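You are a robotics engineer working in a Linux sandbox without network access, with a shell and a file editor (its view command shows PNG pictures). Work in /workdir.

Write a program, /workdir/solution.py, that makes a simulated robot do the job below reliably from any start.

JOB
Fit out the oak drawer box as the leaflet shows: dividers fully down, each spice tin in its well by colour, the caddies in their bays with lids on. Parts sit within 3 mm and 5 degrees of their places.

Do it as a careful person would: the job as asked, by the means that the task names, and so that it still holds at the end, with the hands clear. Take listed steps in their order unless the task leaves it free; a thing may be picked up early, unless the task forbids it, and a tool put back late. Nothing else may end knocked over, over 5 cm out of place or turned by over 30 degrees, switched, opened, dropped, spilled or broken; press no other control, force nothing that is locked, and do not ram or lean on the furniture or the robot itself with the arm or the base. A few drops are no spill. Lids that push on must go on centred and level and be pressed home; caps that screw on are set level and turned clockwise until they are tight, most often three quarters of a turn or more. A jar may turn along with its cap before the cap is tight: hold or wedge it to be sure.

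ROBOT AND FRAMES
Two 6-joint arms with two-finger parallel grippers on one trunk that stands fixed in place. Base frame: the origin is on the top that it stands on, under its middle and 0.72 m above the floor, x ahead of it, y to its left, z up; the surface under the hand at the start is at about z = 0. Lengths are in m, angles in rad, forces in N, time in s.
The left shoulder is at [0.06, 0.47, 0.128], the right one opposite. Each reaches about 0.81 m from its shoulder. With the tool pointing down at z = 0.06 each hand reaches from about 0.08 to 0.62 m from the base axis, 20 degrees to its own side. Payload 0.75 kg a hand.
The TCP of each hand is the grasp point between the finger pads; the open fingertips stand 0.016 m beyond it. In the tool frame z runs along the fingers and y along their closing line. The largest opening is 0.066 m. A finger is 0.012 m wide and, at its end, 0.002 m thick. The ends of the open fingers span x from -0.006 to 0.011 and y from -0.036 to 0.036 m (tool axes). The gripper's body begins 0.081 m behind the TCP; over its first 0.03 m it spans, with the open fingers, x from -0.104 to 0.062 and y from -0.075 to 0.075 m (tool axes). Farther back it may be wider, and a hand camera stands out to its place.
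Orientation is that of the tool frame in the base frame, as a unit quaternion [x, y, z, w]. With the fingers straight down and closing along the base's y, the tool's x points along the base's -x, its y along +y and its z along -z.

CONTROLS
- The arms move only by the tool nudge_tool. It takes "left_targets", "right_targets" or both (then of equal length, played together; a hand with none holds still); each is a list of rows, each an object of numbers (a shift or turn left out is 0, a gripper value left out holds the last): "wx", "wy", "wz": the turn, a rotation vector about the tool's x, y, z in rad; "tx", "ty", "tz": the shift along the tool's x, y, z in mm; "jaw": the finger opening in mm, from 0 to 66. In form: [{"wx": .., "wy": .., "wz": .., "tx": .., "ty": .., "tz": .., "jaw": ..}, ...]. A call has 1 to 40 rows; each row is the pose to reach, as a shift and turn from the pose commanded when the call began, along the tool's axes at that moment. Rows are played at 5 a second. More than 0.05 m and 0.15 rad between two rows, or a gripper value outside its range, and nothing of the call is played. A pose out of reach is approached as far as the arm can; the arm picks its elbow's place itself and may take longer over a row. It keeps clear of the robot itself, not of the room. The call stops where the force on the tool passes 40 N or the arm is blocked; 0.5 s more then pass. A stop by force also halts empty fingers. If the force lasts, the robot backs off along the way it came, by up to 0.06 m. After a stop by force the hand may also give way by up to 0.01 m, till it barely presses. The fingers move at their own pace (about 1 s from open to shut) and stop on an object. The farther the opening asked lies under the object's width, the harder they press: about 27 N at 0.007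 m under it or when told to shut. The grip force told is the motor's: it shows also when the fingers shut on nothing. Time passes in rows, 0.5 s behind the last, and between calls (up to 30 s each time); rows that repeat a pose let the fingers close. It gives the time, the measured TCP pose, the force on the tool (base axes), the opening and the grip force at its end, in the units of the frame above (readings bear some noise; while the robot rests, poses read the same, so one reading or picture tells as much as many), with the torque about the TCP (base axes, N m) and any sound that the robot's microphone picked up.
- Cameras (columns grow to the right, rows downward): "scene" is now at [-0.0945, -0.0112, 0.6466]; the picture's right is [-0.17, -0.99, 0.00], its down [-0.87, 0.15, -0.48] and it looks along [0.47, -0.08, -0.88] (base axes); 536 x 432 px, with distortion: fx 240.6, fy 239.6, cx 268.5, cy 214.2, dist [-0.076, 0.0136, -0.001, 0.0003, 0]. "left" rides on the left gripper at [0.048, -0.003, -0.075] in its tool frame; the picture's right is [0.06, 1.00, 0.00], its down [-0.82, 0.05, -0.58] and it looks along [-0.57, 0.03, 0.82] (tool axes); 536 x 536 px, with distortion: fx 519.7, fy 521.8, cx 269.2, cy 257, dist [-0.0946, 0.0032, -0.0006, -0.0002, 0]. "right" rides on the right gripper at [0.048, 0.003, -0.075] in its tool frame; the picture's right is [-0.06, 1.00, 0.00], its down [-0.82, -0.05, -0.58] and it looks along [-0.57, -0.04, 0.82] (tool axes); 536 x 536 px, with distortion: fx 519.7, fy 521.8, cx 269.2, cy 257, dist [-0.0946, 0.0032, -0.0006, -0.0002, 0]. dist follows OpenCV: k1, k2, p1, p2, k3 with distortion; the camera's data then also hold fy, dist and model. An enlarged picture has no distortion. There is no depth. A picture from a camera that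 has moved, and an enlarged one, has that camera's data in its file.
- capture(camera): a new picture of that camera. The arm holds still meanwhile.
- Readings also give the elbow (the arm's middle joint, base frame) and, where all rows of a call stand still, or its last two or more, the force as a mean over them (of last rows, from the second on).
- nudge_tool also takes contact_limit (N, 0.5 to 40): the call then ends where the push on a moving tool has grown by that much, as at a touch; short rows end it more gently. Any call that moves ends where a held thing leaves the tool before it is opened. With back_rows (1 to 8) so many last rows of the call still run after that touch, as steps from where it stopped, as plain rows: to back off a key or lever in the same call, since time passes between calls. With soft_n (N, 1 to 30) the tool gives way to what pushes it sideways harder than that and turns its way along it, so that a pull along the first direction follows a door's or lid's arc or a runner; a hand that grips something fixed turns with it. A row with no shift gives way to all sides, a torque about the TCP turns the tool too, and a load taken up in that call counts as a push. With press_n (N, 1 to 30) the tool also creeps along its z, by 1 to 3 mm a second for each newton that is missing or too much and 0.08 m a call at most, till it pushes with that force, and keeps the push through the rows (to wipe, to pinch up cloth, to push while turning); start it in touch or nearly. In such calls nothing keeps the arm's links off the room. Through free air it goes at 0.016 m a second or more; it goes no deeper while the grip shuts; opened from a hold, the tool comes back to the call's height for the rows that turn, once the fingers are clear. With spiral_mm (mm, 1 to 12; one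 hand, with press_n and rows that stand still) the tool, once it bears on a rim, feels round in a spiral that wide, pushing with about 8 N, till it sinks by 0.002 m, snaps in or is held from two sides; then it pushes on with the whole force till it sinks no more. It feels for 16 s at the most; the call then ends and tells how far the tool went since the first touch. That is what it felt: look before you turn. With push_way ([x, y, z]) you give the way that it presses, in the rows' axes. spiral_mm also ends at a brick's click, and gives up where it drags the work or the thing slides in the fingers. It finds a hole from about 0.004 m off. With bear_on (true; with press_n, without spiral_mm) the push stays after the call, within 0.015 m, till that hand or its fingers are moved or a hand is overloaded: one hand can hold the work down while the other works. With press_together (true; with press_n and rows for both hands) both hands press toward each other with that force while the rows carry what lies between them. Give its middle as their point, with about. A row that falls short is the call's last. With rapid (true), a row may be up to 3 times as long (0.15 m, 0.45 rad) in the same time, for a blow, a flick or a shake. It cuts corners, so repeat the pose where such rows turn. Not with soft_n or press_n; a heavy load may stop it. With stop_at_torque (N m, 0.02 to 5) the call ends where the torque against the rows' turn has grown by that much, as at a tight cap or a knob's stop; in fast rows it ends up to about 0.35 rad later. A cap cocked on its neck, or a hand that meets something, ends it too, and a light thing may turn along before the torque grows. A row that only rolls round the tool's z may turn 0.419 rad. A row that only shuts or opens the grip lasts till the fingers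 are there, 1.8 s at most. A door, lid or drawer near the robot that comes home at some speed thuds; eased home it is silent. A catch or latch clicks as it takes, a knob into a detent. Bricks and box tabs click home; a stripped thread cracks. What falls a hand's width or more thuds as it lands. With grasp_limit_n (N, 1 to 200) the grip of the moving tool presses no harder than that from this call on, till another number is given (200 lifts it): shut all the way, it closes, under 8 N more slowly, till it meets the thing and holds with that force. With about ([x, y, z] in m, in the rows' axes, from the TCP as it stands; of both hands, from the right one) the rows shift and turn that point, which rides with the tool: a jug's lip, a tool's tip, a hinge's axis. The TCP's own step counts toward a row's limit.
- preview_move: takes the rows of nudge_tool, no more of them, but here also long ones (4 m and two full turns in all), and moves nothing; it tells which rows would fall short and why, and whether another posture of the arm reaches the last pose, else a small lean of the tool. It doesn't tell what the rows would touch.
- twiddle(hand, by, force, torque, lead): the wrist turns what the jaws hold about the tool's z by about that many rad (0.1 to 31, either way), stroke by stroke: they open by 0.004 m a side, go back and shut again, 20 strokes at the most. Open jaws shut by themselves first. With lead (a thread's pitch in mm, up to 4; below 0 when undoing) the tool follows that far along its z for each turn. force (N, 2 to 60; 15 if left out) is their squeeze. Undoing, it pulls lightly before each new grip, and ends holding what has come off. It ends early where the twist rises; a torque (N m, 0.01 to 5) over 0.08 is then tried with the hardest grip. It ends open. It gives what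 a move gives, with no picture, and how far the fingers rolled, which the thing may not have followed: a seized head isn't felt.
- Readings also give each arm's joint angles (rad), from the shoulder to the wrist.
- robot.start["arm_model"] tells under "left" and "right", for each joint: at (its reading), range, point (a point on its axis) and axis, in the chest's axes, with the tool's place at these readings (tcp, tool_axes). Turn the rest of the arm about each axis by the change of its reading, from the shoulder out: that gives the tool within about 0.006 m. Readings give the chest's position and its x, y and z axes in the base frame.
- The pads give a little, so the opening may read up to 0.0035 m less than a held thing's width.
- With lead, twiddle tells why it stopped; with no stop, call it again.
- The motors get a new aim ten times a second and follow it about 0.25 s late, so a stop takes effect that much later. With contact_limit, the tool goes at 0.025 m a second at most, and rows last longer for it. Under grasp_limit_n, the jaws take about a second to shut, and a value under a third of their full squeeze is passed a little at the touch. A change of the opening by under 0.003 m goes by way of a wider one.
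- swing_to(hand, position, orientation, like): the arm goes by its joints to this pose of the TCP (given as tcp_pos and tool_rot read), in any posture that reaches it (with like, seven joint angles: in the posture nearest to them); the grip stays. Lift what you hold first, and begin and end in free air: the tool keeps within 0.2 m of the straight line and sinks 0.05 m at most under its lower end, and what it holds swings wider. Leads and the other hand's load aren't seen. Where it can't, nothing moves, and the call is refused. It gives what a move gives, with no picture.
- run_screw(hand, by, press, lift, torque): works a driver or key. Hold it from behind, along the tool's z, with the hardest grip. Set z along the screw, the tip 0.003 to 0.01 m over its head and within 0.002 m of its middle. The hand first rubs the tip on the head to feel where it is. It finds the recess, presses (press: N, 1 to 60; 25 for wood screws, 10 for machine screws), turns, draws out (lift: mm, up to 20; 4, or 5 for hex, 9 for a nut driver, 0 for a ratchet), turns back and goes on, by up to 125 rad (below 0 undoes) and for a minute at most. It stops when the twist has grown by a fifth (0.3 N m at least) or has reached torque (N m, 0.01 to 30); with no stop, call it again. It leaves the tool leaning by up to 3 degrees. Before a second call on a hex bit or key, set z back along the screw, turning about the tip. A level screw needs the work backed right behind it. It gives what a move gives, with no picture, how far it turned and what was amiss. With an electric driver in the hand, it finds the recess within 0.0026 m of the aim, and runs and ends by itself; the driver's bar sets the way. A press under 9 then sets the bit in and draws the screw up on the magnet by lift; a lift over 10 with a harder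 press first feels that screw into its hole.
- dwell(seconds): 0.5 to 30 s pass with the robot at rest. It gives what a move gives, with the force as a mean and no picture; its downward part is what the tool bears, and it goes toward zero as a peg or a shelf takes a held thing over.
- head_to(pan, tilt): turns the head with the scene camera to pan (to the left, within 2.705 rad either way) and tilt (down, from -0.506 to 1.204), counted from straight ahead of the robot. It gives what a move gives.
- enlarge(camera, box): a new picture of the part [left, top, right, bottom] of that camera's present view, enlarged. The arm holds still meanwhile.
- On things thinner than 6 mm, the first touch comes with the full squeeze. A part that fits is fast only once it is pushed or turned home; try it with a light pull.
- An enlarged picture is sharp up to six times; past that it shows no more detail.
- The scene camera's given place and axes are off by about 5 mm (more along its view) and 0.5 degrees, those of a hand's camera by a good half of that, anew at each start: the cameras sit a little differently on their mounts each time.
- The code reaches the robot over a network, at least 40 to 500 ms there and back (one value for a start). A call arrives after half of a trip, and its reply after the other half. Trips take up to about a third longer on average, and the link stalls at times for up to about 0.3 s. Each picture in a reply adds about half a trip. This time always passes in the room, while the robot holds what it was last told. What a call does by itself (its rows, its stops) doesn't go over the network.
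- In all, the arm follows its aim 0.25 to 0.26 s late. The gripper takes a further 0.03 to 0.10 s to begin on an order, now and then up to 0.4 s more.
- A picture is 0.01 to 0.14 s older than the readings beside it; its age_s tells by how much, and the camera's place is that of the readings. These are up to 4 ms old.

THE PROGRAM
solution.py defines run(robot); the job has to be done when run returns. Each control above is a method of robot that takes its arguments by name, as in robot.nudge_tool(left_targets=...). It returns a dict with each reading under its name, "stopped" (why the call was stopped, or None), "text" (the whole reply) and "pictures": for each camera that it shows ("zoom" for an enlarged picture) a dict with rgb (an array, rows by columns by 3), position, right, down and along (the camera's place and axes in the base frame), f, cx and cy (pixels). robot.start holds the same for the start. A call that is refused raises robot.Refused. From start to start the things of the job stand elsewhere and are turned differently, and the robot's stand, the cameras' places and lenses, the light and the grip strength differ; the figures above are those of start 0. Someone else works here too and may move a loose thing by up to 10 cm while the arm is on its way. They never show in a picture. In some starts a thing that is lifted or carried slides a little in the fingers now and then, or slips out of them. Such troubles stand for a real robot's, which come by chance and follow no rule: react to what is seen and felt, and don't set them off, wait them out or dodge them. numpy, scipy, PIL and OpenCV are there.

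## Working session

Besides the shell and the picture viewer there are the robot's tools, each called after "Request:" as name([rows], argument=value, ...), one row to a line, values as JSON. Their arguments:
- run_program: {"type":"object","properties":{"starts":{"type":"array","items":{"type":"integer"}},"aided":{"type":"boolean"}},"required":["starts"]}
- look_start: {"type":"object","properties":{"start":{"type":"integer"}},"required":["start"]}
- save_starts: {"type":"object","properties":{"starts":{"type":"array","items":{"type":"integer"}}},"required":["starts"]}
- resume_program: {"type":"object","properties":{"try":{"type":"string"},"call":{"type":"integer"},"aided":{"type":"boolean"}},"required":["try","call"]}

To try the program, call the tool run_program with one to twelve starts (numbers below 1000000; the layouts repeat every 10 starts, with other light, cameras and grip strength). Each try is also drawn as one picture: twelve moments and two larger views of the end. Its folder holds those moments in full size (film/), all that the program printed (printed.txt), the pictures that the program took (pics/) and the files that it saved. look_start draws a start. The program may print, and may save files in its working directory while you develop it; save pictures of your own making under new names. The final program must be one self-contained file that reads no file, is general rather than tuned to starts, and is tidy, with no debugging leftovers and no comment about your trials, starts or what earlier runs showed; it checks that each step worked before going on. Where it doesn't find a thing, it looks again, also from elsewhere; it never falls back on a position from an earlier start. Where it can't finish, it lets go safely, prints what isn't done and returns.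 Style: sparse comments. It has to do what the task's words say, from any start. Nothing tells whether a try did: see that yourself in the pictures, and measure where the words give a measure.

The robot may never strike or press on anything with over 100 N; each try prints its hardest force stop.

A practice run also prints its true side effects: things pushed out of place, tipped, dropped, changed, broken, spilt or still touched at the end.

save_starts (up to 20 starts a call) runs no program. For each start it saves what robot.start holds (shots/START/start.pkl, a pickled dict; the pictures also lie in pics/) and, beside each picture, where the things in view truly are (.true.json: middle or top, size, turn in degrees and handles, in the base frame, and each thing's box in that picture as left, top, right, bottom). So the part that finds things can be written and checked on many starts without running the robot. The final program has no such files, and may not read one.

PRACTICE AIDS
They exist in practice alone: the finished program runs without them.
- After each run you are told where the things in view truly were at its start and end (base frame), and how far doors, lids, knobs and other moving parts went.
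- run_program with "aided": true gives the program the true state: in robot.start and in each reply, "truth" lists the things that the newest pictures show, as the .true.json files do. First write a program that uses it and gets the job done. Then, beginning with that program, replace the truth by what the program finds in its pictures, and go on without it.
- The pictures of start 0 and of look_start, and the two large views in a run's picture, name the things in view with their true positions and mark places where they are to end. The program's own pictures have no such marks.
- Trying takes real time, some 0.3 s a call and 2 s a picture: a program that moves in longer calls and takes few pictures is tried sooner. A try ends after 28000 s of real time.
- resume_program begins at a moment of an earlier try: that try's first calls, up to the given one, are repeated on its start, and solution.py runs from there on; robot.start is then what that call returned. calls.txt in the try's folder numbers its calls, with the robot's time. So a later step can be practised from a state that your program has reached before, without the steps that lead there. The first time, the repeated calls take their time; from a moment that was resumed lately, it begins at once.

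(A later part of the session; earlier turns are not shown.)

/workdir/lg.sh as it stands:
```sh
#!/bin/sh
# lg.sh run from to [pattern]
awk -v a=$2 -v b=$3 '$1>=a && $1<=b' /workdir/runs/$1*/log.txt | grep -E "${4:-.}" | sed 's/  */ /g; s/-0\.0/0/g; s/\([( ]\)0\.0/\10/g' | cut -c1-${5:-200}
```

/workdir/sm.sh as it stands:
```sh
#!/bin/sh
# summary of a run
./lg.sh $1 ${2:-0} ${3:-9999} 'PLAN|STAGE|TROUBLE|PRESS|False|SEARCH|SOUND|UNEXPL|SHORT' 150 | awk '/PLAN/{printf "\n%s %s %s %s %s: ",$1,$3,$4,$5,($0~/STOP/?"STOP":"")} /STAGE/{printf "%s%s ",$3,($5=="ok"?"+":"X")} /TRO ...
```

Request:
run_program(starts=[55,59,71,73,74,78], aided=true)

```text
start 55: the program ran to its end; ended at 1285 s after 670 calls; force stops 0; side effects: none; picture: runs/022_start55/film.png
truly, at the start (base frame, m): oak drawer box middle [0.302, -0.105, 0.039], turned -170.0 degrees; dark grooved divider middle [0.355, 0.095, 0.026], turned -90.0 degrees; twin slot divider middle [0.355, 0.135, 0.026], turned 0.0 degrees; cross divider middle [0.355, 0.215, 0.026], turned -90.0 degrees; cross divider middle [0.355, 0.175, 0.026], turned -90.0 degrees; dark spice rack middle [0.35, -0.344, 0.011], turned -93.0 degrees; red paprika tin middle [0.468, -0.417, 0.03], turned -93.0 degrees; yellow turmeric tin middle [0.266, -0.548, 0.03], turned 158.0 degrees; green oregano tin middle [0.374, -0.424, 0.03], turned -86.0 degrees; white salt tin middle [0.301, -0.459, 0.03], turned 88.0 degrees; black pepper tin middle [0.102, -0.349, 0.03], turned 144.0 degrees; oak caddy middle [0.53, 0.43, 0.027], turned 40.0 degrees; caddy lid middle [0.424, -0.513, 0.013], turned -82.0 degrees; oak caddy middle [0.491, 0.308, 0.027], turned -68.0 degrees; caddy lid middle [0.458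, -0.629, 0.013], turned 165.0 degrees; oak caddy middle [0.219, 0.342, 0.027], turned 70.0 degrees
truly, at the end (base frame, m): oak drawer box middle [0.302, -0.105, 0.039], turned -170.0 degrees; dark grooved divider middle [0.233, -0.091, 0.03], turned -170.0 degrees; twin slot divider middle [0.335, -0.096, 0.03], turned -170.0 degrees; cross divider middle [0.363, -0.068, 0.03], turned -170.0 degrees; cross divider middle [0.298, -0.08, 0.03], turned -170.0 degrees; dark spice rack middle [0.201, -0.096, 0.021], turned -170.0 degrees; red paprika tin middle [0.186, -0.005, 0.04], turned 36.0 degrees; yellow turmeric tin middle [0.194, -0.05, 0.04], turned -133.0 degrees; green oregano tin middle [0.202, -0.095, 0.04], turned -46.0 degrees; white salt tin middle [0.21, -0.141, 0.04], turned 142.0 degrees; black pepper tin middle [0.217, -0.186, 0.04], turned 123.0 degrees; oak caddy middle [0.278, -0.155, 0.037], turned -170.0 degrees; caddy lid middle [0.279, -0.156, 0.071], turned 10.0 degrees; oak caddy middle [0.409, -0.133, 0.037], turned 10.0 degrees; caddy lid middle [0.41, -0.133, 0.071], turned -170.0 degrees; oak caddy middle [0.344, -0.145, 0.037], turned -170.0 degrees
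caddy 1: stopped in row 11 (left hand): the held thing left the tool
The drawer box is fitted out.
real 1504 robot 1275 pics 284 calls 670

start 59: the program ran to its end; ended at 1079 s after 590 calls; force stops 0; side effects: none; picture: runs/022_start59/film.png
truly, at the start (base frame, m): oak drawer box middle [0.282, -0.008, 0.039], turned -77.0 degrees; dark grooved divider middle [0.355, 0.195, 0.026], turned -90.0 degrees; twin slot divider middle [0.355, 0.235, 0.026], turned 0.0 degrees; cross divider middle [0.355, 0.315, 0.026], turned -90.0 degrees; cross divider middle [0.355, 0.275, 0.026], turned -90.0 degrees; dark spice rack middle [0.231, -0.243, 0.011], turned -87.0 degrees; red paprika tin middle [0.427, -0.317, 0.03], turned 14.0 degrees; yellow turmeric tin middle [0.221, -0.328, 0.03], turned 180.0 degrees; green oregano tin middle [0.359, -0.364, 0.03], turned -95.0 degrees; white salt tin middle [0.259, -0.402, 0.03], turned -87.0 degrees; black pepper tin middle [0.281, -0.329, 0.03], turned -92.0 degrees; oak caddy middle [0.479, 0.551, 0.027], turned 1.0 degrees; caddy lid middle [0.466, -0.419, 0.013], turned -89.0 degrees; oak caddy middle [0.558, -0.025, 0.027], turned -46.0 degrees; caddy lid middle [0.343, -0.547, 0.013], turned -137.0 degrees; oak caddy middle [0.251, 0.523, 0.027], turned 177.0 degrees
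truly, at the end (base frame, m): oak drawer box middle [0.282, -0.008, 0.039], turned -77.0 degrees; dark grooved divider middle [0.273, -0.079, 0.03], turned -77.0 degrees; twin slot divider middle [0.273, 0.024, 0.03], turned -77.0 degrees; cross divider middle [0.242, 0.051, 0.03], turned -77.0 degrees; cross divider middle [0.258, -0.014, 0.03], turned -77.0 degrees; dark spice rack middle [0.28, -0.11, 0.021], turned -76.0 degrees; red paprika tin middle [0.191, -0.132, 0.04], turned 28.0 degrees; yellow turmeric tin middle [0.234, -0.121, 0.04], turned 89.0 degrees; green oregano tin middle [0.28, -0.111, 0.04], turned -66.0 degrees; white salt tin middle [0.325, -0.1, 0.04], turned -117.0 degrees; black pepper tin middle [0.369, -0.088, 0.04], turned 27.0 degrees; oak caddy middle [0.306, 0.099, 0.037], turned -76.0 degrees; caddy lid middle [0.335, -0.028, 0.071], turned -77.0 degrees; oak caddy middle [0.321, 0.034, 0.037], turned 103.0 degrees; caddy lid middle [0.306, 0.099, 0.071], turned -76.0 degrees; oak caddy middle [0.335, -0.029, 0.037], turned 103.0 degrees
white tin: it is not where it was
yellow tin: stopped in row 13 (right hand): the arm was blocked (upper arm on something outside)
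yellow tin: stopped in row 13 (right hand): the arm was blocked (upper arm on something outside)
The drawer box is fitted out.
real 1308 robot 1070 pics 257 calls 590

start 71: the program ran to its end; ended at 1204 s after 592 calls; force stops 0; side effects: none; picture: runs/022_start71/film.png
truly, at the start (base frame, m): oak drawer box middle [0.271, -0.12, 0.039], turned -96.0 degrees; dark grooved divider middle [0.355, 0.095, 0.026], turned -90.0 degrees; twin slot divider middle [0.355, 0.135, 0.026], turned 0.0 degrees; cross divider middle [0.355, 0.215, 0.026], turned -90.0 degrees; cross divider middle [0.355, 0.175, 0.026], turned -90.0 degrees; dark spice rack middle [0.306, -0.348, 0.011], turned -89.0 degrees; red paprika tin middle [0.486, -0.405, 0.03], turned -108.0 degrees; yellow turmeric tin middle [0.238, -0.501, 0.03], turned 2.0 degrees; green oregano tin middle [0.412, -0.439, 0.03], turned -97.0 degrees; white salt tin middle [0.334, -0.496, 0.03], turned -2.0 degrees; black pepper tin middle [0.273, -0.439, 0.03], turned -89.0 degrees; oak caddy middle [0.375, 0.451, 0.027], turned -74.0 degrees; caddy lid middle [0.441, -0.511, 0.013], turned -92.0 degrees; oak caddy middle [0.445, 0.344, 0.027], turned 125.0 degrees; caddy lid middle [0.381, -0.613, 0.013], turned -108.0 degrees; oak caddy middle [0.258, 0.414, 0.027], turned 14.0 degrees
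truly, at the end (base frame, m): oak drawer box middle [0.271, -0.12, 0.039], turned -96.0 degrees; dark grooved divider middle [0.238, -0.183, 0.03], turned -96.0 degrees; twin slot divider middle [0.273, -0.086, 0.03], turned -96.0 degrees; cross divider middle [0.246, -0.117, 0.03], turned -96.0 degrees; cross divider middle [0.253, -0.051, 0.03], turned -96.0 degrees; dark spice rack middle [0.235, -0.215, 0.021], turned -96.0 degrees; red paprika tin middle [0.143, -0.205, 0.04], turned -85.0 degrees; yellow turmeric tin middle [0.189, -0.21, 0.04], turned 143.0 degrees; green oregano tin middle [0.236, -0.215, 0.04], turned 31.0 degrees; white salt tin middle [0.281, -0.22, 0.04], turned 169.0 degrees; black pepper tin middle [0.327, -0.225, 0.04], turned -65.0 degrees; oak caddy middle [0.316, -0.158, 0.037], turned -96.0 degrees; caddy lid middle [0.316, -0.158, 0.071], turned -96.0 degrees; oak caddy middle [0.328, -0.027, 0.037], turned 84.0 degrees; caddy lid middle [0.328, -0.028, 0.071], turned -96.0 degrees; oak caddy middle [0.322, -0.093, 0.037], turned -96.0 degrees
white tin: stopped in row 27 (right hand): the held thing left the tool
lid 3: the grip missed
The drawer box is fitted out.
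real 1398 robot 1192 pics 248 calls 592

start 73: the program ran to its end; ended at 1053 s after 551 calls; force stops 0; side effects: none; picture: runs/022_start73/film.png
truly, at the start (base frame, m): oak drawer box middle [0.342, -0.033, 0.039], turned -92.0 degrees; dark grooved divider middle [0.355, 0.195, 0.026], turned -90.0 degrees; twin slot divider middle [0.355, 0.235, 0.026], turned 0.0 degrees; cross divider middle [0.355, 0.315, 0.026], turned -90.0 degrees; cross divider middle [0.355, 0.275, 0.026], turned -90.0 degrees; dark spice rack middle [0.342, -0.234, 0.011], turned -90.0 degrees; red paprika tin middle [0.477, -0.386, 0.03], turned -110.0 degrees; yellow turmeric tin middle [0.228, -0.407, 0.03], turned 117.0 degrees; green oregano tin middle [0.407, -0.343, 0.03], turned 69.0 degrees; white salt tin middle [0.385, -0.441, 0.03], turned 127.0 degrees; black pepper tin middle [0.309, -0.345, 0.03], turned -121.0 degrees; oak caddy middle [0.349, 0.39, 0.027], turned 136.0 degrees; caddy lid middle [0.466, -0.478, 0.013], turned 168.0 degrees; oak caddy middle [0.235, 0.512, 0.027], turned 178.0 degrees; caddy lid middle [0.484, -0.584, 0.013], turned 87.0 degrees; oak caddy middle [0.393, 0.529, 0.027], turned -166.0 degrees
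truly, at the end (base frame, m): oak drawer box middle [0.342, -0.033, 0.039], turned -92.0 degrees; dark grooved divider middle [0.315, -0.099, 0.03], turned -92.0 degrees; twin slot divider middle [0.342, 0.001, 0.03], turned -92.0 degrees; cross divider middle [0.317, -0.032, 0.03], turned -92.0 degrees; cross divider middle [0.319, 0.034, 0.03], turned -92.0 degrees; dark spice rack middle [0.314, -0.131, 0.021], turned -92.0 degrees; red paprika tin middle [0.221, -0.128, 0.04], turned -97.0 degrees; yellow turmeric tin middle [0.268, -0.129, 0.04], turned -125.0 degrees; green oregano tin middle [0.315, -0.13, 0.04], turned -172.0 degrees; white salt tin middle [0.36, -0.134, 0.04], turned -101.0 degrees; black pepper tin middle [0.406, -0.136, 0.04], turned 177.0 degrees; oak caddy middle [0.388, -0.069, 0.037], turned -92.0 degrees; caddy lid middle [0.388, -0.068, 0.071], turned -92.0 degrees; oak caddy middle [0.392, -0.001, 0.037], turned 87.0 degrees; caddy lid middle [0.393, -0.001, 0.071], turned 87.0 degrees; oak caddy middle [0.393, 0.064, 0.037], turned 88.0 degrees
The drawer box is fitted out.
real 1216 robot 1043 pics 229 calls 551

start 74: the program ran to its end; ended at 1480 s after 691 calls; force stops 0; side effects: none; picture: runs/022_start74/film.png
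truly, at the start (base frame, m): oak drawer box middle [0.314, -0.133, 0.039], turned -1.0 degrees; dark grooved divider middle [0.355, 0.095, 0.026], turned -90.0 degrees; twin slot divider middle [0.355, 0.135, 0.026], turned 0.0 degrees; cross divider middle [0.355, 0.215, 0.026], turned -90.0 degrees; cross divider middle [0.355, 0.175, 0.026], turned -90.0 degrees; dark spice rack middle [0.355, -0.335, 0.011], turned -90.0 degrees; red paprika tin middle [0.394, -0.416, 0.03], turned -173.0 degrees; yellow turmeric tin middle [0.117, -0.355, 0.03], turned -90.0 degrees; green oregano tin middle [0.228, -0.444, 0.03], turned 81.0 degrees; white salt tin middle [0.302, -0.556, 0.03], turned 68.0 degrees; black pepper tin middle [0.187, -0.376, 0.03], turned -43.0 degrees; oak caddy middle [0.56, 0.291, 0.027], turned -136.0 degrees; caddy lid middle [0.448, -0.486, 0.013], turned -86.0 degrees; oak caddy middle [0.406, 0.321, 0.027], turned 55.0 degrees; caddy lid middle [0.438, -0.621, 0.013], turned -91.0 degrees; oak caddy middle [0.203, 0.381, 0.027], turned 146.0 degrees
truly, at the end (base frame, m): oak drawer box middle [0.314, -0.133, 0.039], turned -1.0 degrees; dark grooved divider middle [0.38, -0.16, 0.03], turned -1.0 degrees; twin slot divider middle [0.28, -0.135, 0.03], turned -1.0 degrees; cross divider middle [0.247, -0.157, 0.03], turned -1.0 degrees; cross divider middle [0.314, -0.158, 0.03], turned -1.0 degrees; dark spice rack middle [0.414, -0.162, 0.021], turned 179.0 degrees; red paprika tin middle [0.412, -0.254, 0.04], turned 110.0 degrees; yellow turmeric tin middle [0.413, -0.208, 0.04], turned 89.0 degrees; green oregano tin middle [0.415, -0.162, 0.04], turned -116.0 degrees; white salt tin middle [0.416, -0.115, 0.04], turned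 125.0 degrees; black pepper tin middle [0.417, -0.069, 0.04], turned 104.0 degrees; oak caddy middle [0.216, -0.085, 0.037], turned 179.0 degrees; caddy lid middle [0.349, -0.088, 0.071], turned -2.0 degrees; oak caddy middle [0.349, -0.088, 0.037], turned -2.0 degrees; caddy lid middle [0.281, -0.086, 0.071], turned 178.0 degrees; oak caddy middle [0.281, -0.086, 0.037], turned -2.0 degrees
cross divider 1: lost sight of it or of the box
cross divider 1: lost sight of it or of the box
cross divider 2: lost sight of it or of the box
cross divider 2: lost sight of it or of the box
caddy 1: something near it has moved
caddy 1: it has shifted in the fingers
The drawer box is fitted out.
real 1731 robot 1464 pics 286 calls 691

start 78: the program ran to its end; ended at 1269 s after 615 calls; force stops 0; side effects: none; picture: runs/022_start78/film.png
truly, at the start (base frame, m): oak drawer box middle [0.349, -0.123, 0.039], turned 174.0 degrees; dark grooved divider middle [0.355, 0.095, 0.026], turned -90.0 degrees; twin slot divider middle [0.355, 0.135, 0.026], turned 0.0 degrees; cross divider middle [0.355, 0.215, 0.026], turned -90.0 degrees; cross divider middle [0.355, 0.175, 0.026], turned -90.0 degrees; dark spice rack middle [0.347, -0.35, 0.011], turned -89.0 degrees; red paprika tin middle [0.443, -0.423, 0.03], turned -104.0 degrees; yellow turmeric tin middle [0.162, -0.36, 0.03], turned -43.0 degrees; green oregano tin middle [0.368, -0.456, 0.03], turned -85.0 degrees; white salt tin middle [0.326, -0.566, 0.03], turned 139.0 degrees; black pepper tin middle [0.249, -0.481, 0.03], turned 9.0 degrees; oak caddy middle [0.085, 0.297, 0.027], turned 6.0 degrees; caddy lid middle [0.423, -0.549, 0.013], turned 158.0 degrees; oak caddy middle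 [0.598, 0.25, 0.027], turned 44.0 degrees; caddy lid middle [0.452, -0.672, 0.013], turned 155.0 degrees; oak caddy middle [0.455, 0.314, 0.027], turned 5.0 degrees
truly, at the end (base frame, m): oak drawer box middle [0.349, -0.123, 0.039], turned 174.0 degrees; dark grooved divider middle [0.285, -0.091, 0.03], turned 174.0 degrees; twin slot divider middle [0.383, -0.124, 0.03], turned 174.0 degrees; cross divider middle [0.418, -0.105, 0.03], turned 174.0 degrees; cross divider middle [0.352, -0.097, 0.03], turned 174.0 degrees; dark spice rack middle [0.252, -0.087, 0.021], turned 174.0 degrees; red paprika tin middle [0.261, 0.006, 0.04], turned 11.0 degrees; yellow turmeric tin middle [0.256, -0.04, 0.04], turned -49.0 degrees; green oregano tin middle [0.253, -0.086, 0.04], turned -46.0 degrees; white salt tin middle [0.248, -0.131, 0.04], turned -152.0 degrees; black pepper tin middle [0.243, -0.178, 0.04], turned 63.0 degrees; oak caddy middle [0.311, -0.166, 0.037], turned 174.0 degrees; caddy lid middle [0.311, -0.165, 0.071], turned 174.0 degrees; oak caddy middle [0.445, -0.179, 0.037], turned -6.0 degrees; caddy lid middle [0.377, -0.174, 0.071], turned 175.0 degrees; oak caddy middle [0.377, -0.174, 0.037], turned 174.0 degrees
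caddy 3: stopped in row 9 (left hand): the held thing left the tool
The drawer box is fitted out.
real 1444 robot 1257 pics 255 calls 615
```

```bash
cd /workdir && ls runs/022_start59 | grep -v '^f[0-9]' ; ls runs/022_start59/film; for s in 55 59 71 73 74 78; do echo "== $s"; ./sm.sh 022_start$s; done; grep -n "blocked" runs/022_start59/calls.txt | cut -c1-400
```

```text
calls.txt
film
film.png
log.txt
pics
printed.txt
solution.py
00_0s.png
01_44s.png
02_99s.png
03_173s.png
04_263s.png
05_392s.png
06_502s.png
07_597s.png
08_697s.png
09_804s.png
10_932s.png
11_1079s.png
== 55
286 green tin R(0,0,38|10) : 22X 22+ 0+ 
376 caddy 1 L(0,0,43|-0) STOP: [384 stopped in row 11 (left hand] search:q0.48 search:q0.48 search:q0.49 search:q0.26 search:q0.26 search:q0.27 search:q0.25 search:q0.20 search:q0.20 
== 59
247 white tin R(0,0,42|-10) : [251 it is not where it was') ['(] 
310 yellow tin R(0,0,42|-10) : [312 stopped in row 13 (right han] 
317 yellow tin R(0,0,42|-10) : [319 stopped in row 13 (right han] 
512 lid 2 R(1,-0,14|10) : search:q0.51 6X 6+ 0+ 
545 lid 3 R(-3,0,16|-30) : 6X 6X 6+ 0+ 
== 71
265 white tin R(0,0,38|20) : SOUND [273 stopped in row 27 (right han] 
546 lid 3 R(0,0,13|-0) : [553 the grip missed') ['(241 471] 
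== 73
91 twin divider L(0,-12,15|-0) : 54+ 40X 40+ 0+ 
133 cross divider 1 : 54X 54+ 19.5+ 0+ 
== 74
149 cross divider 1 : search:q0.50 [161 lost sight of it or of the b] UNEXPL 
167 cross divider 1 : search:q0.51 [173 lost sight of it or of the b] UNEXPL 
220 cross divider 2 : search:q0.54 [234 lost sight of it or of the b] UNEXPL 
240 cross divider 2 : search:q0.56 [246 lost sight of it or of the b] UNEXPL 
294 rack R(0,0,6|-0) cost : 54+ 40+ search:q0.40 0+ 
466 caddy 1 L(-26,0,43|10) : [470 something near it has moved'] UNEXPL 
475 caddy 1 L(26,0,43|-10) : [488 it has shifted in the finger] 
495 caddy 1 L(25,1,40|-11) STOP: search:q0.50 
536 caddy 2 L(26,0,43|-10) : search:q0.53 54+ 40+ search:q0.60 0+ 
570 caddy 3 L(-26,0,43|10) : search:q0.49 54+ 40+ search:q0.49 0+ 
== 78
129 cross divider 1 : 54X 54+ 19.5+ 0+ 
203 rack R(0,0,6|-0) cost : 54+ 40+ search:q0.36 0+ 
464 caddy 3 L(0,0,43|-0) STOP: [472 stopped in row 9 (left hand)] 
```

View /workdir/runs/022_start59/film.png

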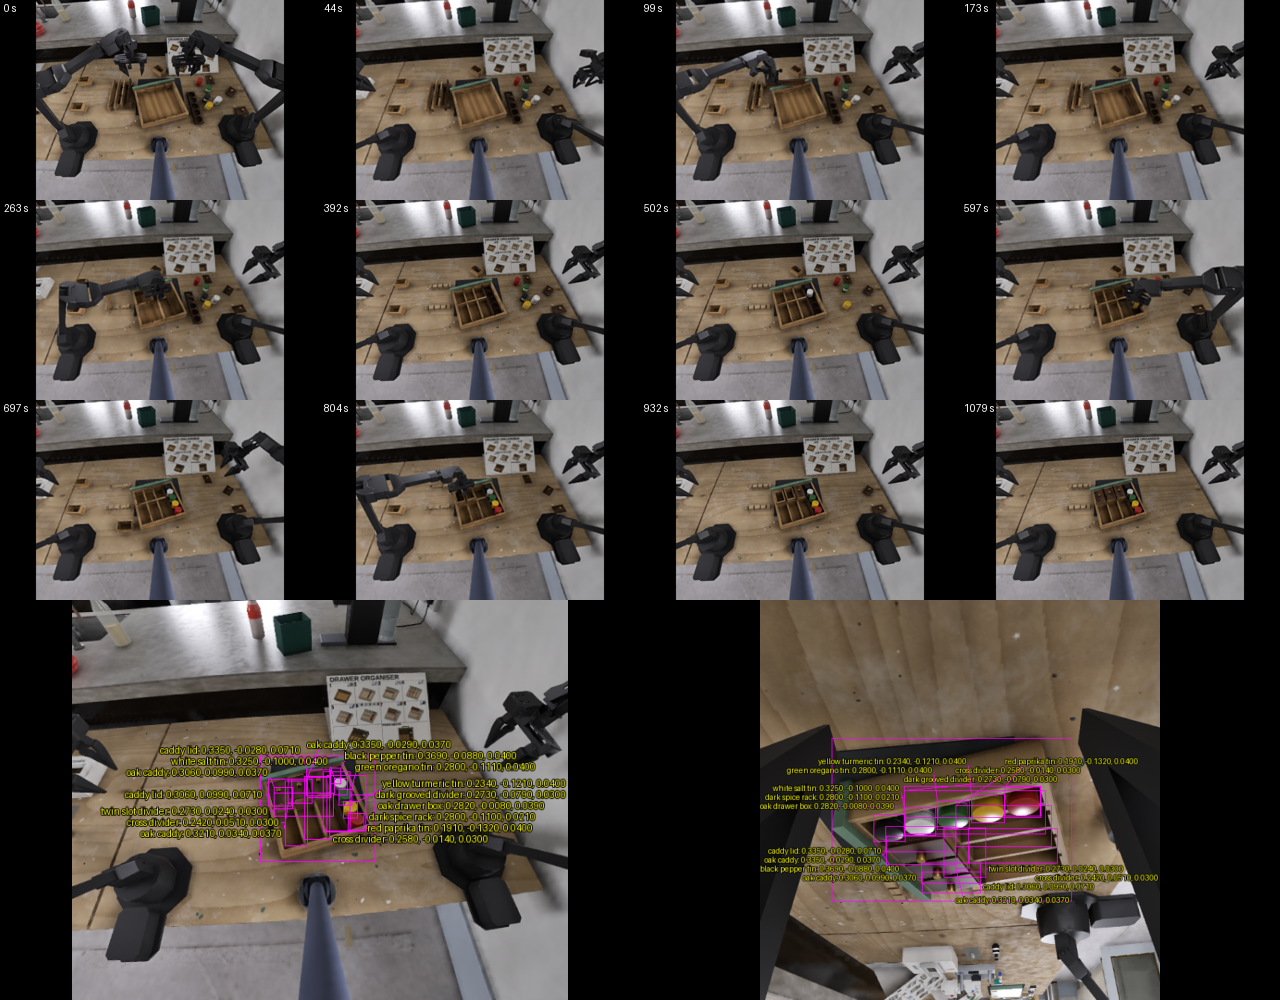

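```bash
cd /workdir && ./lg.sh 022_start59 305 330; sed -n '311,321p' runs/022_start59/calls.txt | cut -c1-300; ./lg.sh 022_start71 546 562; ./lg.sh 022_start74 149 185
```

```text
 305 r grip 45.0 -> 44.7 0N
 306 r move 36 err (0.7 -0.6 0.4)(-0.2 0 0.1) q (2 3 -4 -4 -0 -0) F (1 -1 1) w44.7
 307 r grip 66.0 -> 65.8 0N
 310 fit 63 green(0 0.2 -0.2)(0.4 -0.1 0)[36:94 47:96 40:92 q62] box(0 -0.1)(0)[301:93 253:100 417:96 q72] left(0 0.1 -0.1)(0 0 0) right(0.7 0.2 0)(0 -0.1 0.1) 0.8s
 310 CHECK green tin True off(0.1 -0.5 0)(0 0 -0.1) est-true(-0.3 -0.7 0)
 310 PLAN yellow tin R(0,0,42|-10) cost 1.7 2.7s real 501 robot 542
 312 STOPPED stopped in row 13 (right hand): the arm was blocked (upper arm on something outside); the commanded pose is now the measured one
 312 TROUBLE yellow tin Trouble('stopped in row 13 (right hand): the arm was blocked (upper arm on something outside)') ['(241 470 269)', '(212 -362 128)']
 313 r move 12 err (0.5 1.3 4.1)(0.6 -0.5 -0.2) q (-5 -2 -10 13 7 2) F (-1 1 -3) w65.8
 317 fit 64 box(-0.1 0)(0)[517:91 q71] 0.2s
 317 REFRESH None missing [] 
 317 PLAN yellow tin R(0,0,42|-10) cost 1.7 2.6s real 515 robot 553
 319 STOPPED stopped in row 13 (right hand): the arm was blocked (upper arm on something outside); the commanded pose is now the measured one
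 319 TROUBLE yellow tin Trouble('stopped in row 13 (right hand): the arm was blocked (upper arm on something outside)') ['(241 470 269)', '(225 -360 149)']
 320 r move 12 err (-0.3 1.5 4.6)(0.7 -0.8 0) q (-9 -6 -8 17 8 -4) F (-1 2 -3) w65.8
 324 fit 65 box(0.1 -0.1)(0)[517:89 q70] 0.2s
 324 REFRESH None missing [] 
 324 PLAN yellow tin R(0,0,42|-10) cost 1.7 2.8s real 529 robot 564
 327 r MOVE 13 err (3.1 -1.5 3.2)(0.4 -0.5 -0.9) q (-16 -6 -6 1 2 -0) F (2 -2 3) w65.8
 328 fit 66 yello(0.3 -1.2 -0.3)(0 0 0)[94:83 q65] right(-0.3 -0.7 0.1)(0.1 0.1 0.1) red t(0 0 0)(0 0 0)[0:0 q0] lid 2(0 0 0)(0 0 0)[0:0 q0] lid 3(0 0 0)(0 0 0)[0:0 q0] 0.3s
 329 r move 4 err (-0.1 0.1 -0.6)(0 0.2 0.1) q (-2 4 -1 3 1 -5) F (1 1 -0) w61.8
 330 r move 4 err (0.4 1.0 -0.1)(0.1 0.1 0.1) q (0 5 -3 4 -0 -5) F (0 0 -2) w61.8
311 546.4 s capture
312 549.5 s nudge_tool
313 553.0 s nudge_tool
314 553.1 s enlarge
315 553.3 s enlarge
316 553.5 s enlarge
317 553.7 s enlarge
318 556.8 s capture
319 560.0 s nudge_tool
320 563.5 s nudge_tool
321 563.6 s enlarge
 546 fit 94 lid 2(0.7 -0.2 0)(-0.1 0 0.1)[105:99 110:82 110:95 q65] box(-0.1 0)(0.1)[260:93 370:97 244:98 q76] left(-0.1 -0.1 0.1)(0 0 0) right(0.3 0.6 -0.4)(0.2 0.1 0) 1.0s
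 546 CHECK lid 2 True off(0.3 -0.6 0)(0 0 0.1) est-true(0.2 0.2 -0.1)
 546 PLAN lid 3 R(0,0,13|-0) cost 0.5 1.2s real 1285 robot 1110
 549 r MOVE 24 err (0.4 -1.0 -0.8)(0.2 0.3 -0.2) q (-2 8 -4 -0 1 1) F (2 -2 -0) w65.9
 550 fit 95 lid 3(-0.3 0.5 -0.1)(0 0 0)[154:89 q60] right(0.3 -0.6 0.4)(0 0 0) 0.1s
 551 r move 5 err (1.6 -0.5 1.1)(0 0 -0.1) q (2 2 -7 0 4 4) F (-0 -1 -0) w35.9
 552 r move 4 err (0.2 -0.1 0)(-0.1 0.1 -0.1) q (2 0 -1 -3 -0 6) F (-1 1 -1) w35.9
 553 r grip 2.0 -> 1.9 0N
 553 TROUBLE lid 3 Trouble('the grip missed') ['(241 471 269)', '(264 -606 29)']
 554 r move 30 err (0.8 -1.1 -1.6)(0 0.1 0.1) q (-3 4 3 -1 -4 -7) F (-0 0 -1) w1.9
 555 r grip 66.0 -> 65.5 0N
 559 fit 96 box(0.1 0)(0)[553:95 q69] 0.4s
 560 fit 97 lid 3(0.7 -1.4 -0.4)(0 0 -1.1)[130:96 q71] 0s
 560 REFRESH None missing [] 
 560 PLAN lid 3 R(-1,-1,14|10) cost 0.6 1.1s real 1317 robot 1138
 149 fit 34 twin (-0.4 -1.0 -0.1)(-0.7 0.6 -0.5)[93:82 96:89 131:53 q46] box(0 -0.1)(0)[538:95 474:96 549:46 q55] left(0 0 0)(0 0 0) right(-0.7 0.4 -0.9)(-0.1 -0.4 -0.1) 0.4s
 149 fit 35 twin (-0.6 -1.2 -0.1)(-1.0 0.7 -0.5)[93:83 97:91 130:52 q48] box(0 0)(0)[538:95 474:96 548:45 q55] left(0 0 0)(0 0 0) right(-0.6 0.4 -0.9)(-0.1 -0.4 -0.1) 1.1s
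 149 CHECK twin divider True off(-0.4 0.3 0)(0 0 -0.2) est-true(-0.2 0.9 0)
 149 PLAN cross divider 1 L(0,46,15|-20) cost 2.5 0.6s real 239 robot 296
 152 l MOVE 26 err (0.4 0.2 2.1)(0 -0.1 -0.2) q (0 -2 -5 1 4 2) F (3 -2 1) w66.1
 153 fit 36 cross(0.1 0.1 0.1)(0 0 0)[141:99 q69] left(-0.1 1.2 -1.1)(-0.3 0.2 0) cross(0 -0.4 -0.1)(0 0 -0.2)[142:96 q65] caddy(0 0 0)(0 0 0)[0:0 q0] lid 1(0 0 0)(0 0 0)[0:0 q0] 0.1s
 154 l move 5 err (-0.6 1.5 -1.1)(0 0.2 0) q (2 -2 8 -1 -4 4) F (2 0 0) w30.0
 155 l move 4 err (0 -0.3 0.7)(0.1 0 0) q (-1 1 -4 2 4 -3) F (1 0 -1) w30.0
 156 l grip 0 -> 7.6 20N
 158 l MOVE 29 err (0.4 0.7 0.8)(-0.2 0 -0.2) q (2 -6 8 -2 -5 5) F (-2 6 -2) w7.6
 161 fit 37 left(0.7 -0.1 -0.1)(-0.1 0.1 -0.1) right(2.1 0.1 -0.5)(0.1 -0.1 0) cross(-0.2 0.3 0.2)(-0.4 0 0.1)[125:91 117:94 102:68 q57] box(0.1 0)(0)[60:85 370:97 471:40 q45] 0.4s
 161 fit 38 left(0.7 0 -0.1)(-0.1 0.1 -0.1) right(2.2 0.1 -0.5)(0.1 -0.1 0) cross(-0.1 0.4 0.3)(-0.4 0 0.1)[124:94 116:96 102:67 q57] box(0.1 0)(0)[60:83 370:97 470:41 q45] 1.3s
 161 SEARCH cross divider 1 63 q0.50
 161 fit 39 cross(0 0 0)(0 0 0)[126:91 119:92 q61] 0s
 161 fit 40 left(0.7 0 -0.1)(-0.1 0.1 -0.1) right(2.2 0.1 -0.5)(0.1 -0.1 0) cross(0.2 -0.5 0.2)(0.7 0.1 -0.2)[124:94 117:95 101:68 q57] box(0.1 0)(0)[60:82 371:97 472:41 q45] 0.9s
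 161 MEAS off(0.1 2.3 74.6)(2.0 0.1 -0.2) est-true(-0.8 0.3 0.6)
 161 TROUBLE cross divider 1 Trouble('lost sight of it or of the box') ['(247 -110 118)', '(240 -470 269)']
 163 l move 46 err (0.2 -0.4 -1.5)(-0.1 0.2 -0.1) q (-3 2 4 0 -2 -0) F (1 1 -0) w7.6
 167 fit 41 box(0 0)(0)[560:95 q72] 0.1s
 167 REFRESH None missing [] UNEXPLAINED caddy lid(448 -486 13)(0 26)89
 167 PLAN cross divider 1 L(0,46,15|-20) cost 1.6 0s real 281 robot 340
 170 l MOVE 46 err (0 0.7 3.5)(-0.3 -0.2 -0.1) q (-0 -9 6 2 -2 1) F (0 1 -1) w7.6
 173 fit 42 left(0.5 0 -0.2)(0 0.1 -0.1) right(2.4 -0.2 -0.2)(0 0 0.1) cross(0.2 0.3 0.3)(-0.3 0.1 -0.1)[124:89 119:92 101:62 q57] box(0 0)(0)[66:86 366:95 470:40 q45] 0.4s
 173 fit 43 left(0.5 0 -0.2)(0 0.1 -0.1) right(2.3 -0.1 -0.3)(0.1 0 0.1) cross(0.2 0.4 0.3)(-0.4 0.1 0)[125:88 117:92 101:65 q57] box(0 0)(0)[66:86 366:95 469:40 q45] 1.1s
 173 SEARCH cross divider 1 63 q0.51
 173 fit 44 cross(0.1 0 0)(0 0 0)[124:90 115:94 q64] 0s
 173 fit 45 left(0.5 -0.1 -0.1)(0 0.1 -0.1) right(2.2 -0.1 -0.3)(0 0 0) cross(0.1 -0.4 0.1)(0.5 0 -0.2)[124:90 117:92 100:64 q58] box(0 0)(0)[66:86 367:95 469:39 q45] 0.9s
 173 MEAS off(0.2 2.3 76.9)(1.9 -0.1 0) est-true(-0.7 0.3 0.9)
 173 TROUBLE cross divider 1 Trouble('lost sight of it or of the box') ['(247 -110 120)', '(240 -470 269)']
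 175 l move 46 err (2.4 1.1 0)(0.1 0 -0.3) q (-2 9 -6 3 -3 4) F (1 -0 1) w7.6
 179 fit 46 box(0 0)(0)[559:94 q72] 0.1s
 179 REFRESH None missing [] UNEXPLAINED caddy lid(448 -486 13)(0 26)89
 179 PLAN cross divider 1 L(0,46,15|-20) (360 0 105)20 R(0,-46,15|30) cost 4.7 1.6s real 320 robot 372
 181 l MOVE 31 err (0 0.9 -1.6)(0.3 0.3 0.1) q (1 3 0 -1 4 -0) F (0 -1 -0) w7.6
 183 r MOVE 34 err (0.6 0.9 2.3)(0.3 -0.1 0) q (-0 -0 -6 3 3 1) F (1 -1 -1) w65.7
 184 r move 6 err (0.8 0.4 -0.8)(0.1 0 -0.1) q (-1 2 -0 2 -3 -1) F (3 3 2) w65.7
```

```bash
cd /workdir && python - <<'E'
import cv2,numpy as np
a=cv2.imread('runs/022_start74/f037.jpg'); b=np.hstack([cv2.imread('runs/022_start71/f095.jpg'),cv2.imread('runs/022_start71/f097.jpg'),cv2.imread('runs/022_start59/f066.jpg')])
cv2.imwrite('tmp/a.png',np.vstack([a,b]))
E
./lg.sh 022_start74 0 149 'fit|PLAN|SURV' 230; grep -E "REFRESH|SURVEY" runs/022_start71/log.txt | cut -c1-420;  ./lg.sh 022_start71 560 570
```

```text
 9 fit 1 black(0.2 0 -0.1)(0 0 0)[80:89 q62] 0s
 10 fit 2 white(0.2 0.1 0)(0 0 0)[75:84 q68] 0s
 11 fit 3 green(0.7 -1.1 -0.1)(0 0 0)[69:96 q63] 0s
 12 fit 4 yello(0.4 0.7 0)(0 0 0)[83:78 q57] 0s
 13 fit 5 red t(0.9 0.5 0)(0 0 0)[72:94 q71] 0s
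 14 fit 6 rack(0.8 -0.8 -0.2)(0 0 -0.2)[230:93 q70] 0s
 15 fit 7 caddy(-0.2 -0.6 0.3)(0 0 -0.3)[186:99 q74] 0.1s
 16 fit 8 caddy(0.5 0.7 -0.2)(0 0 0.2)[189:87 q65] 0s
 17 fit 9 caddy(-0.1 -0.1 0)(0 0 0.4)[197:97 q66] 0s
 18 fit 10 lid 1(0.6 -0.4 0)(0 0 0.2)[73:85 q67] 0s
 19 fit 11 lid 1(0.8 -0.5 -0.3)(0 0 -0.8)[111:94 q61] 0s
 20 fit 12 lid 1(0.7 -1.9 0)(0 0 3.0)[97:51 q27] 0s
 21 fit 13 lid 1(-2.6 -2.3 0)(0 0 1.4)[99:48 q32] 0s
 22 fit 14 lid 1(-3.7 1.3 -0.1)(0 0 -2.2)[96:60 q38] 0s
 23 fit 15 lid 1(-0.2 0.3 0)(0 0 -0.3)[77:42 q21] 0s
 24 fit 16 lid 1(-0.6 0.4 0)(0 0 0.9)[6:100 q80] 0s
 24 SURVEY box(312 -162 2) sta(354 151 0) dar(354 91 6) twi(354 131 6) cro(354 171 6) cro(354 211 6) rac(353 -339 -0) bla(183 -379 -0) whi(297 -559 0) gre(224 -446 -0) yel(114 -357 0) red(390 -420 0) cad(407 317 -0) cad(562 287 -0
 34 fit 17 left(-0.7 -2.2 -1.0)(2.1 -0.4 -0.2) 0.3s
 34 fit 18 left(0.8 0.3 -1.0)(-0.3 0 -0.2) 0.1s
 34 fit 19 left(0.8 0.6 0.5)(-0.1 0 -0.1) 0.1s
 47 fit 20 right(-2.6 -6.2 -1.7)(-2.1 -0.8 0.7) 0.4s
 47 fit 21 right(-1.4 1.1 -2.0)(-0.2 -0.3 0.1) 0.2s
 47 fit 22 right(0 -1.0 -2.6)(-0.5 -0.4 -0.1) 0.2s
 50 PLAN dark divider L(0,46,15|10) (360 50 105)0 R(0,-28,15|30) cost 6.4 1.8s real 66 robot 83
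 55 fit 23 dark (-0.2 -0.1 0.1)(0 0 0)[113:97 q64] left(0 0.1 -0.1)(-0.2 -0.1 0) twin (0.5 0.2 0.1)(0 0 0)[140:70 q49] cross(-0.3 -0.1 -0.2)(0 0 0)[61:74 q49] cross(0 0 0)(0 0 0)[0:0 q0] 0.2s
 67 fit 24 left(1.8 -0.3 -0.6)(0.2 0.1 -0.1) right(1.2 1.6 1.8)(-0.6 -0.1 -0.2) dark (-0.5 -0.3 0.2)(0 -0.7 -0.2)[146:95 102:81 174:98 q68] box(0.1 0)(0)[0:0 95:94 226:85 q61] 0.5s
 81 fit 25 right(1.7 -0.4 0.7)(-0.1 -0.3 -0.2) left(0.2 -0.5 1.3)(0.1 0.1 -0.2) dark (1.2 -0.2 0.3)(0.3 -0.6 0.2)[179:94 125:93 101:80 q64] box(0 0)(0)[73:95 316:95 399:94 q69] 0.6s
 86 fit 26 right(-0.1 0.2 0.6)(-0.1 -0.1 -0.1) left(0.2 0 0.2)(0 0 0) dark (-0.1 0 0.1)(0 -0.1 0)[179:95 119:95 89:85 q63] box(0.1 0)(0)[44:84 297:96 397:97 q70] 0.7s
 91 fit 27 right(0.3 -0.1 -0.4)(-0.1 -0.1 0) left(0 0.2 -0.1)(0 0 0) dark (-0.2 -0.1 -0.5)(0.3 -0.2 -0.1)[179:91 107:95 54:80 q62] box(0 0)(0)[9:100 334:93 400:98 q72] 0.7s
 99 fit 28 dark (0.4 -0.9 -0.3)(0 -1.3 -0.6)[133:99 69:97 94:67 q63] box(0 0)(0)[412:96 421:97 424:51 q56] left(-0.1 -0.2 0.1)(0 0 0) right(-2.2 1.8 -2.0)(-0.7 -0.4 -0.2) 0.8s
 99 PLAN twin divider L(0,-56,15|-0) (360 0 105)180 R(0,56,15|20) cost 6.8 3.6s real 147 robot 184
 103 fit 29 twin (0 -0.1 0.1)(0 0 0.1)[118:95 q66] left(-1.0 0.9 -2.0)(-0.3 0.1 0) cross(0.4 -0.3 0)(0 0 0)[121:95 q69] cross(-0.1 0 0)(0 0 0.1)[28:93 q77] caddy(0 0 0)(0 0 0)[0:0 q0] 0.2s
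 116 fit 30 left(-0.7 -0.1 -0.3)(0 -0.3 -0.1) right(-1.2 -0.6 0.6)(0.5 -0.4 0.1) twin (-0.6 -0.6 -0.3)(0.7 0 -0.2)[147:86 119:98 112:79 q60] box(0.5 0)(-0.1)[0:0 128:96 427:85 q54] 1.0s
 128 fit 31 right(-0.1 -0.7 -0.7)(-0.1 0.1 0) left(0.4 -0.8 -0.3)(0 0.1 0) twin (0.6 0.1 0.4)(-0.2 0.1 -0.1)[163:91 95:96 157:88 q64] box(-0.4 -0.1)(0.1)[21:90 473:95 353:94 q72] 0.8s
 137 fit 32 right(0.5 -0.2 -0.2)(-0.1 0.1 -0.1) left(-0.1 -0.3 -0.1)(0 0 0) twin (0.1 0.1 -0.2)(0 0.1 0.1)[163:88 92:95 147:95 q65] box(0 0)(0)[12:100 479:93 379:95 q71] 0.3s
 141 fit 33 right(0.6 0.3 -1.4)(0 0 0.2) left(0 -0.1 -0.2)(0 0 0) twin (0.8 0 -1.3)(0.4 -0.7 0.2)[167:87 83:83 86:88 q60] box(0 0)(0)[0:0 475:96 433:96 q72] 0.4s
 149 fit 34 twin (-0.4 -1.0 -0.1)(-0.7 0.6 -0.5)[93:82 96:89 131:53 q46] box(0 -0.1)(0)[538:95 474:96 549:46 q55] left(0 0 0)(0 0 0) right(-0.7 0.4 -0.9)(-0.1 -0.4 -0.1) 0.4s
 149 fit 35 twin (-0.6 -1.2 -0.1)(-1.0 0.7 -0.5)[93:83 97:91 130:52 q48] box(0 0)(0)[538:95 474:96 548:45 q55] left(0 0 0)(0 0 0) right(-0.6 0.4 -0.9)(-0.1 -0.4 -0.1) 1.1s
 149 PLAN cross divider 1 L(0,46,15|-20) cost 2.5 0.6s real 239 robot 296
  20 SURVEY box(248 -116 2) sta(357 156 0) dar(357 96 6) twi(357 136 6) cro(357 176 6) cro(357 216 6) rac(307 -348 -1) bla(273 -438 -0) whi(334 -495 0) gre(412 -439 -0) yel(237 -500 -0) red(485 -405 -0) cad(448 344 0) cad(261 415 -0) cad(378 452 -0) lid(441 -511 -0) lid(381 -613 -0) lid(262 -606 -0) fix (4.1 -3.4 -1.5)(-0.3 -0.4 -0.0) 
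 282 REFRESH (334.7 -403.5 0.0)(-0.0 -0.0 -0.0) missing [] 
 560 REFRESH None missing [] 
 560 fit 97 lid 3(0.7 -1.4 -0.4)(0 0 -1.1)[130:96 q71] 0s
 560 REFRESH None missing [] 
 560 PLAN lid 3 R(-1,-1,14|10) cost 0.6 1.1s real 1317 robot 1138
 563 r MOVE 16 err (-0.8 0.5 0.2)(0.1 0.2 0.2) q (1 -1 1 -1 3 -2) F (0 1 -1) w65.5
 564 fit 98 lid 3(-0.2 0.2 0)(0 0 0.1)[164:96 q53] right(0.2 -0.2 -0.2)(-0.1 0 0) 0s
 565 r move 5 err (0.1 -0.2 0.4)(0 0 0.3) q (0 -1 -0 -1 0 -5) F (-1 -0 -2) w35.5
 566 r move 4 err (0 -0.3 0.1)(-0.1 0.1 0) q (0 1 -1 -2 1 2) F (-0 0 -2) w35.5
 567 r grip 2.0 -> 13.3 22N
 570 r MOVE 43 err (0.9 -0.3 1.0)(0 0 0.1) q (-2 -0 -3 -0 3 -3) F (0 0 -0) w13.3
```

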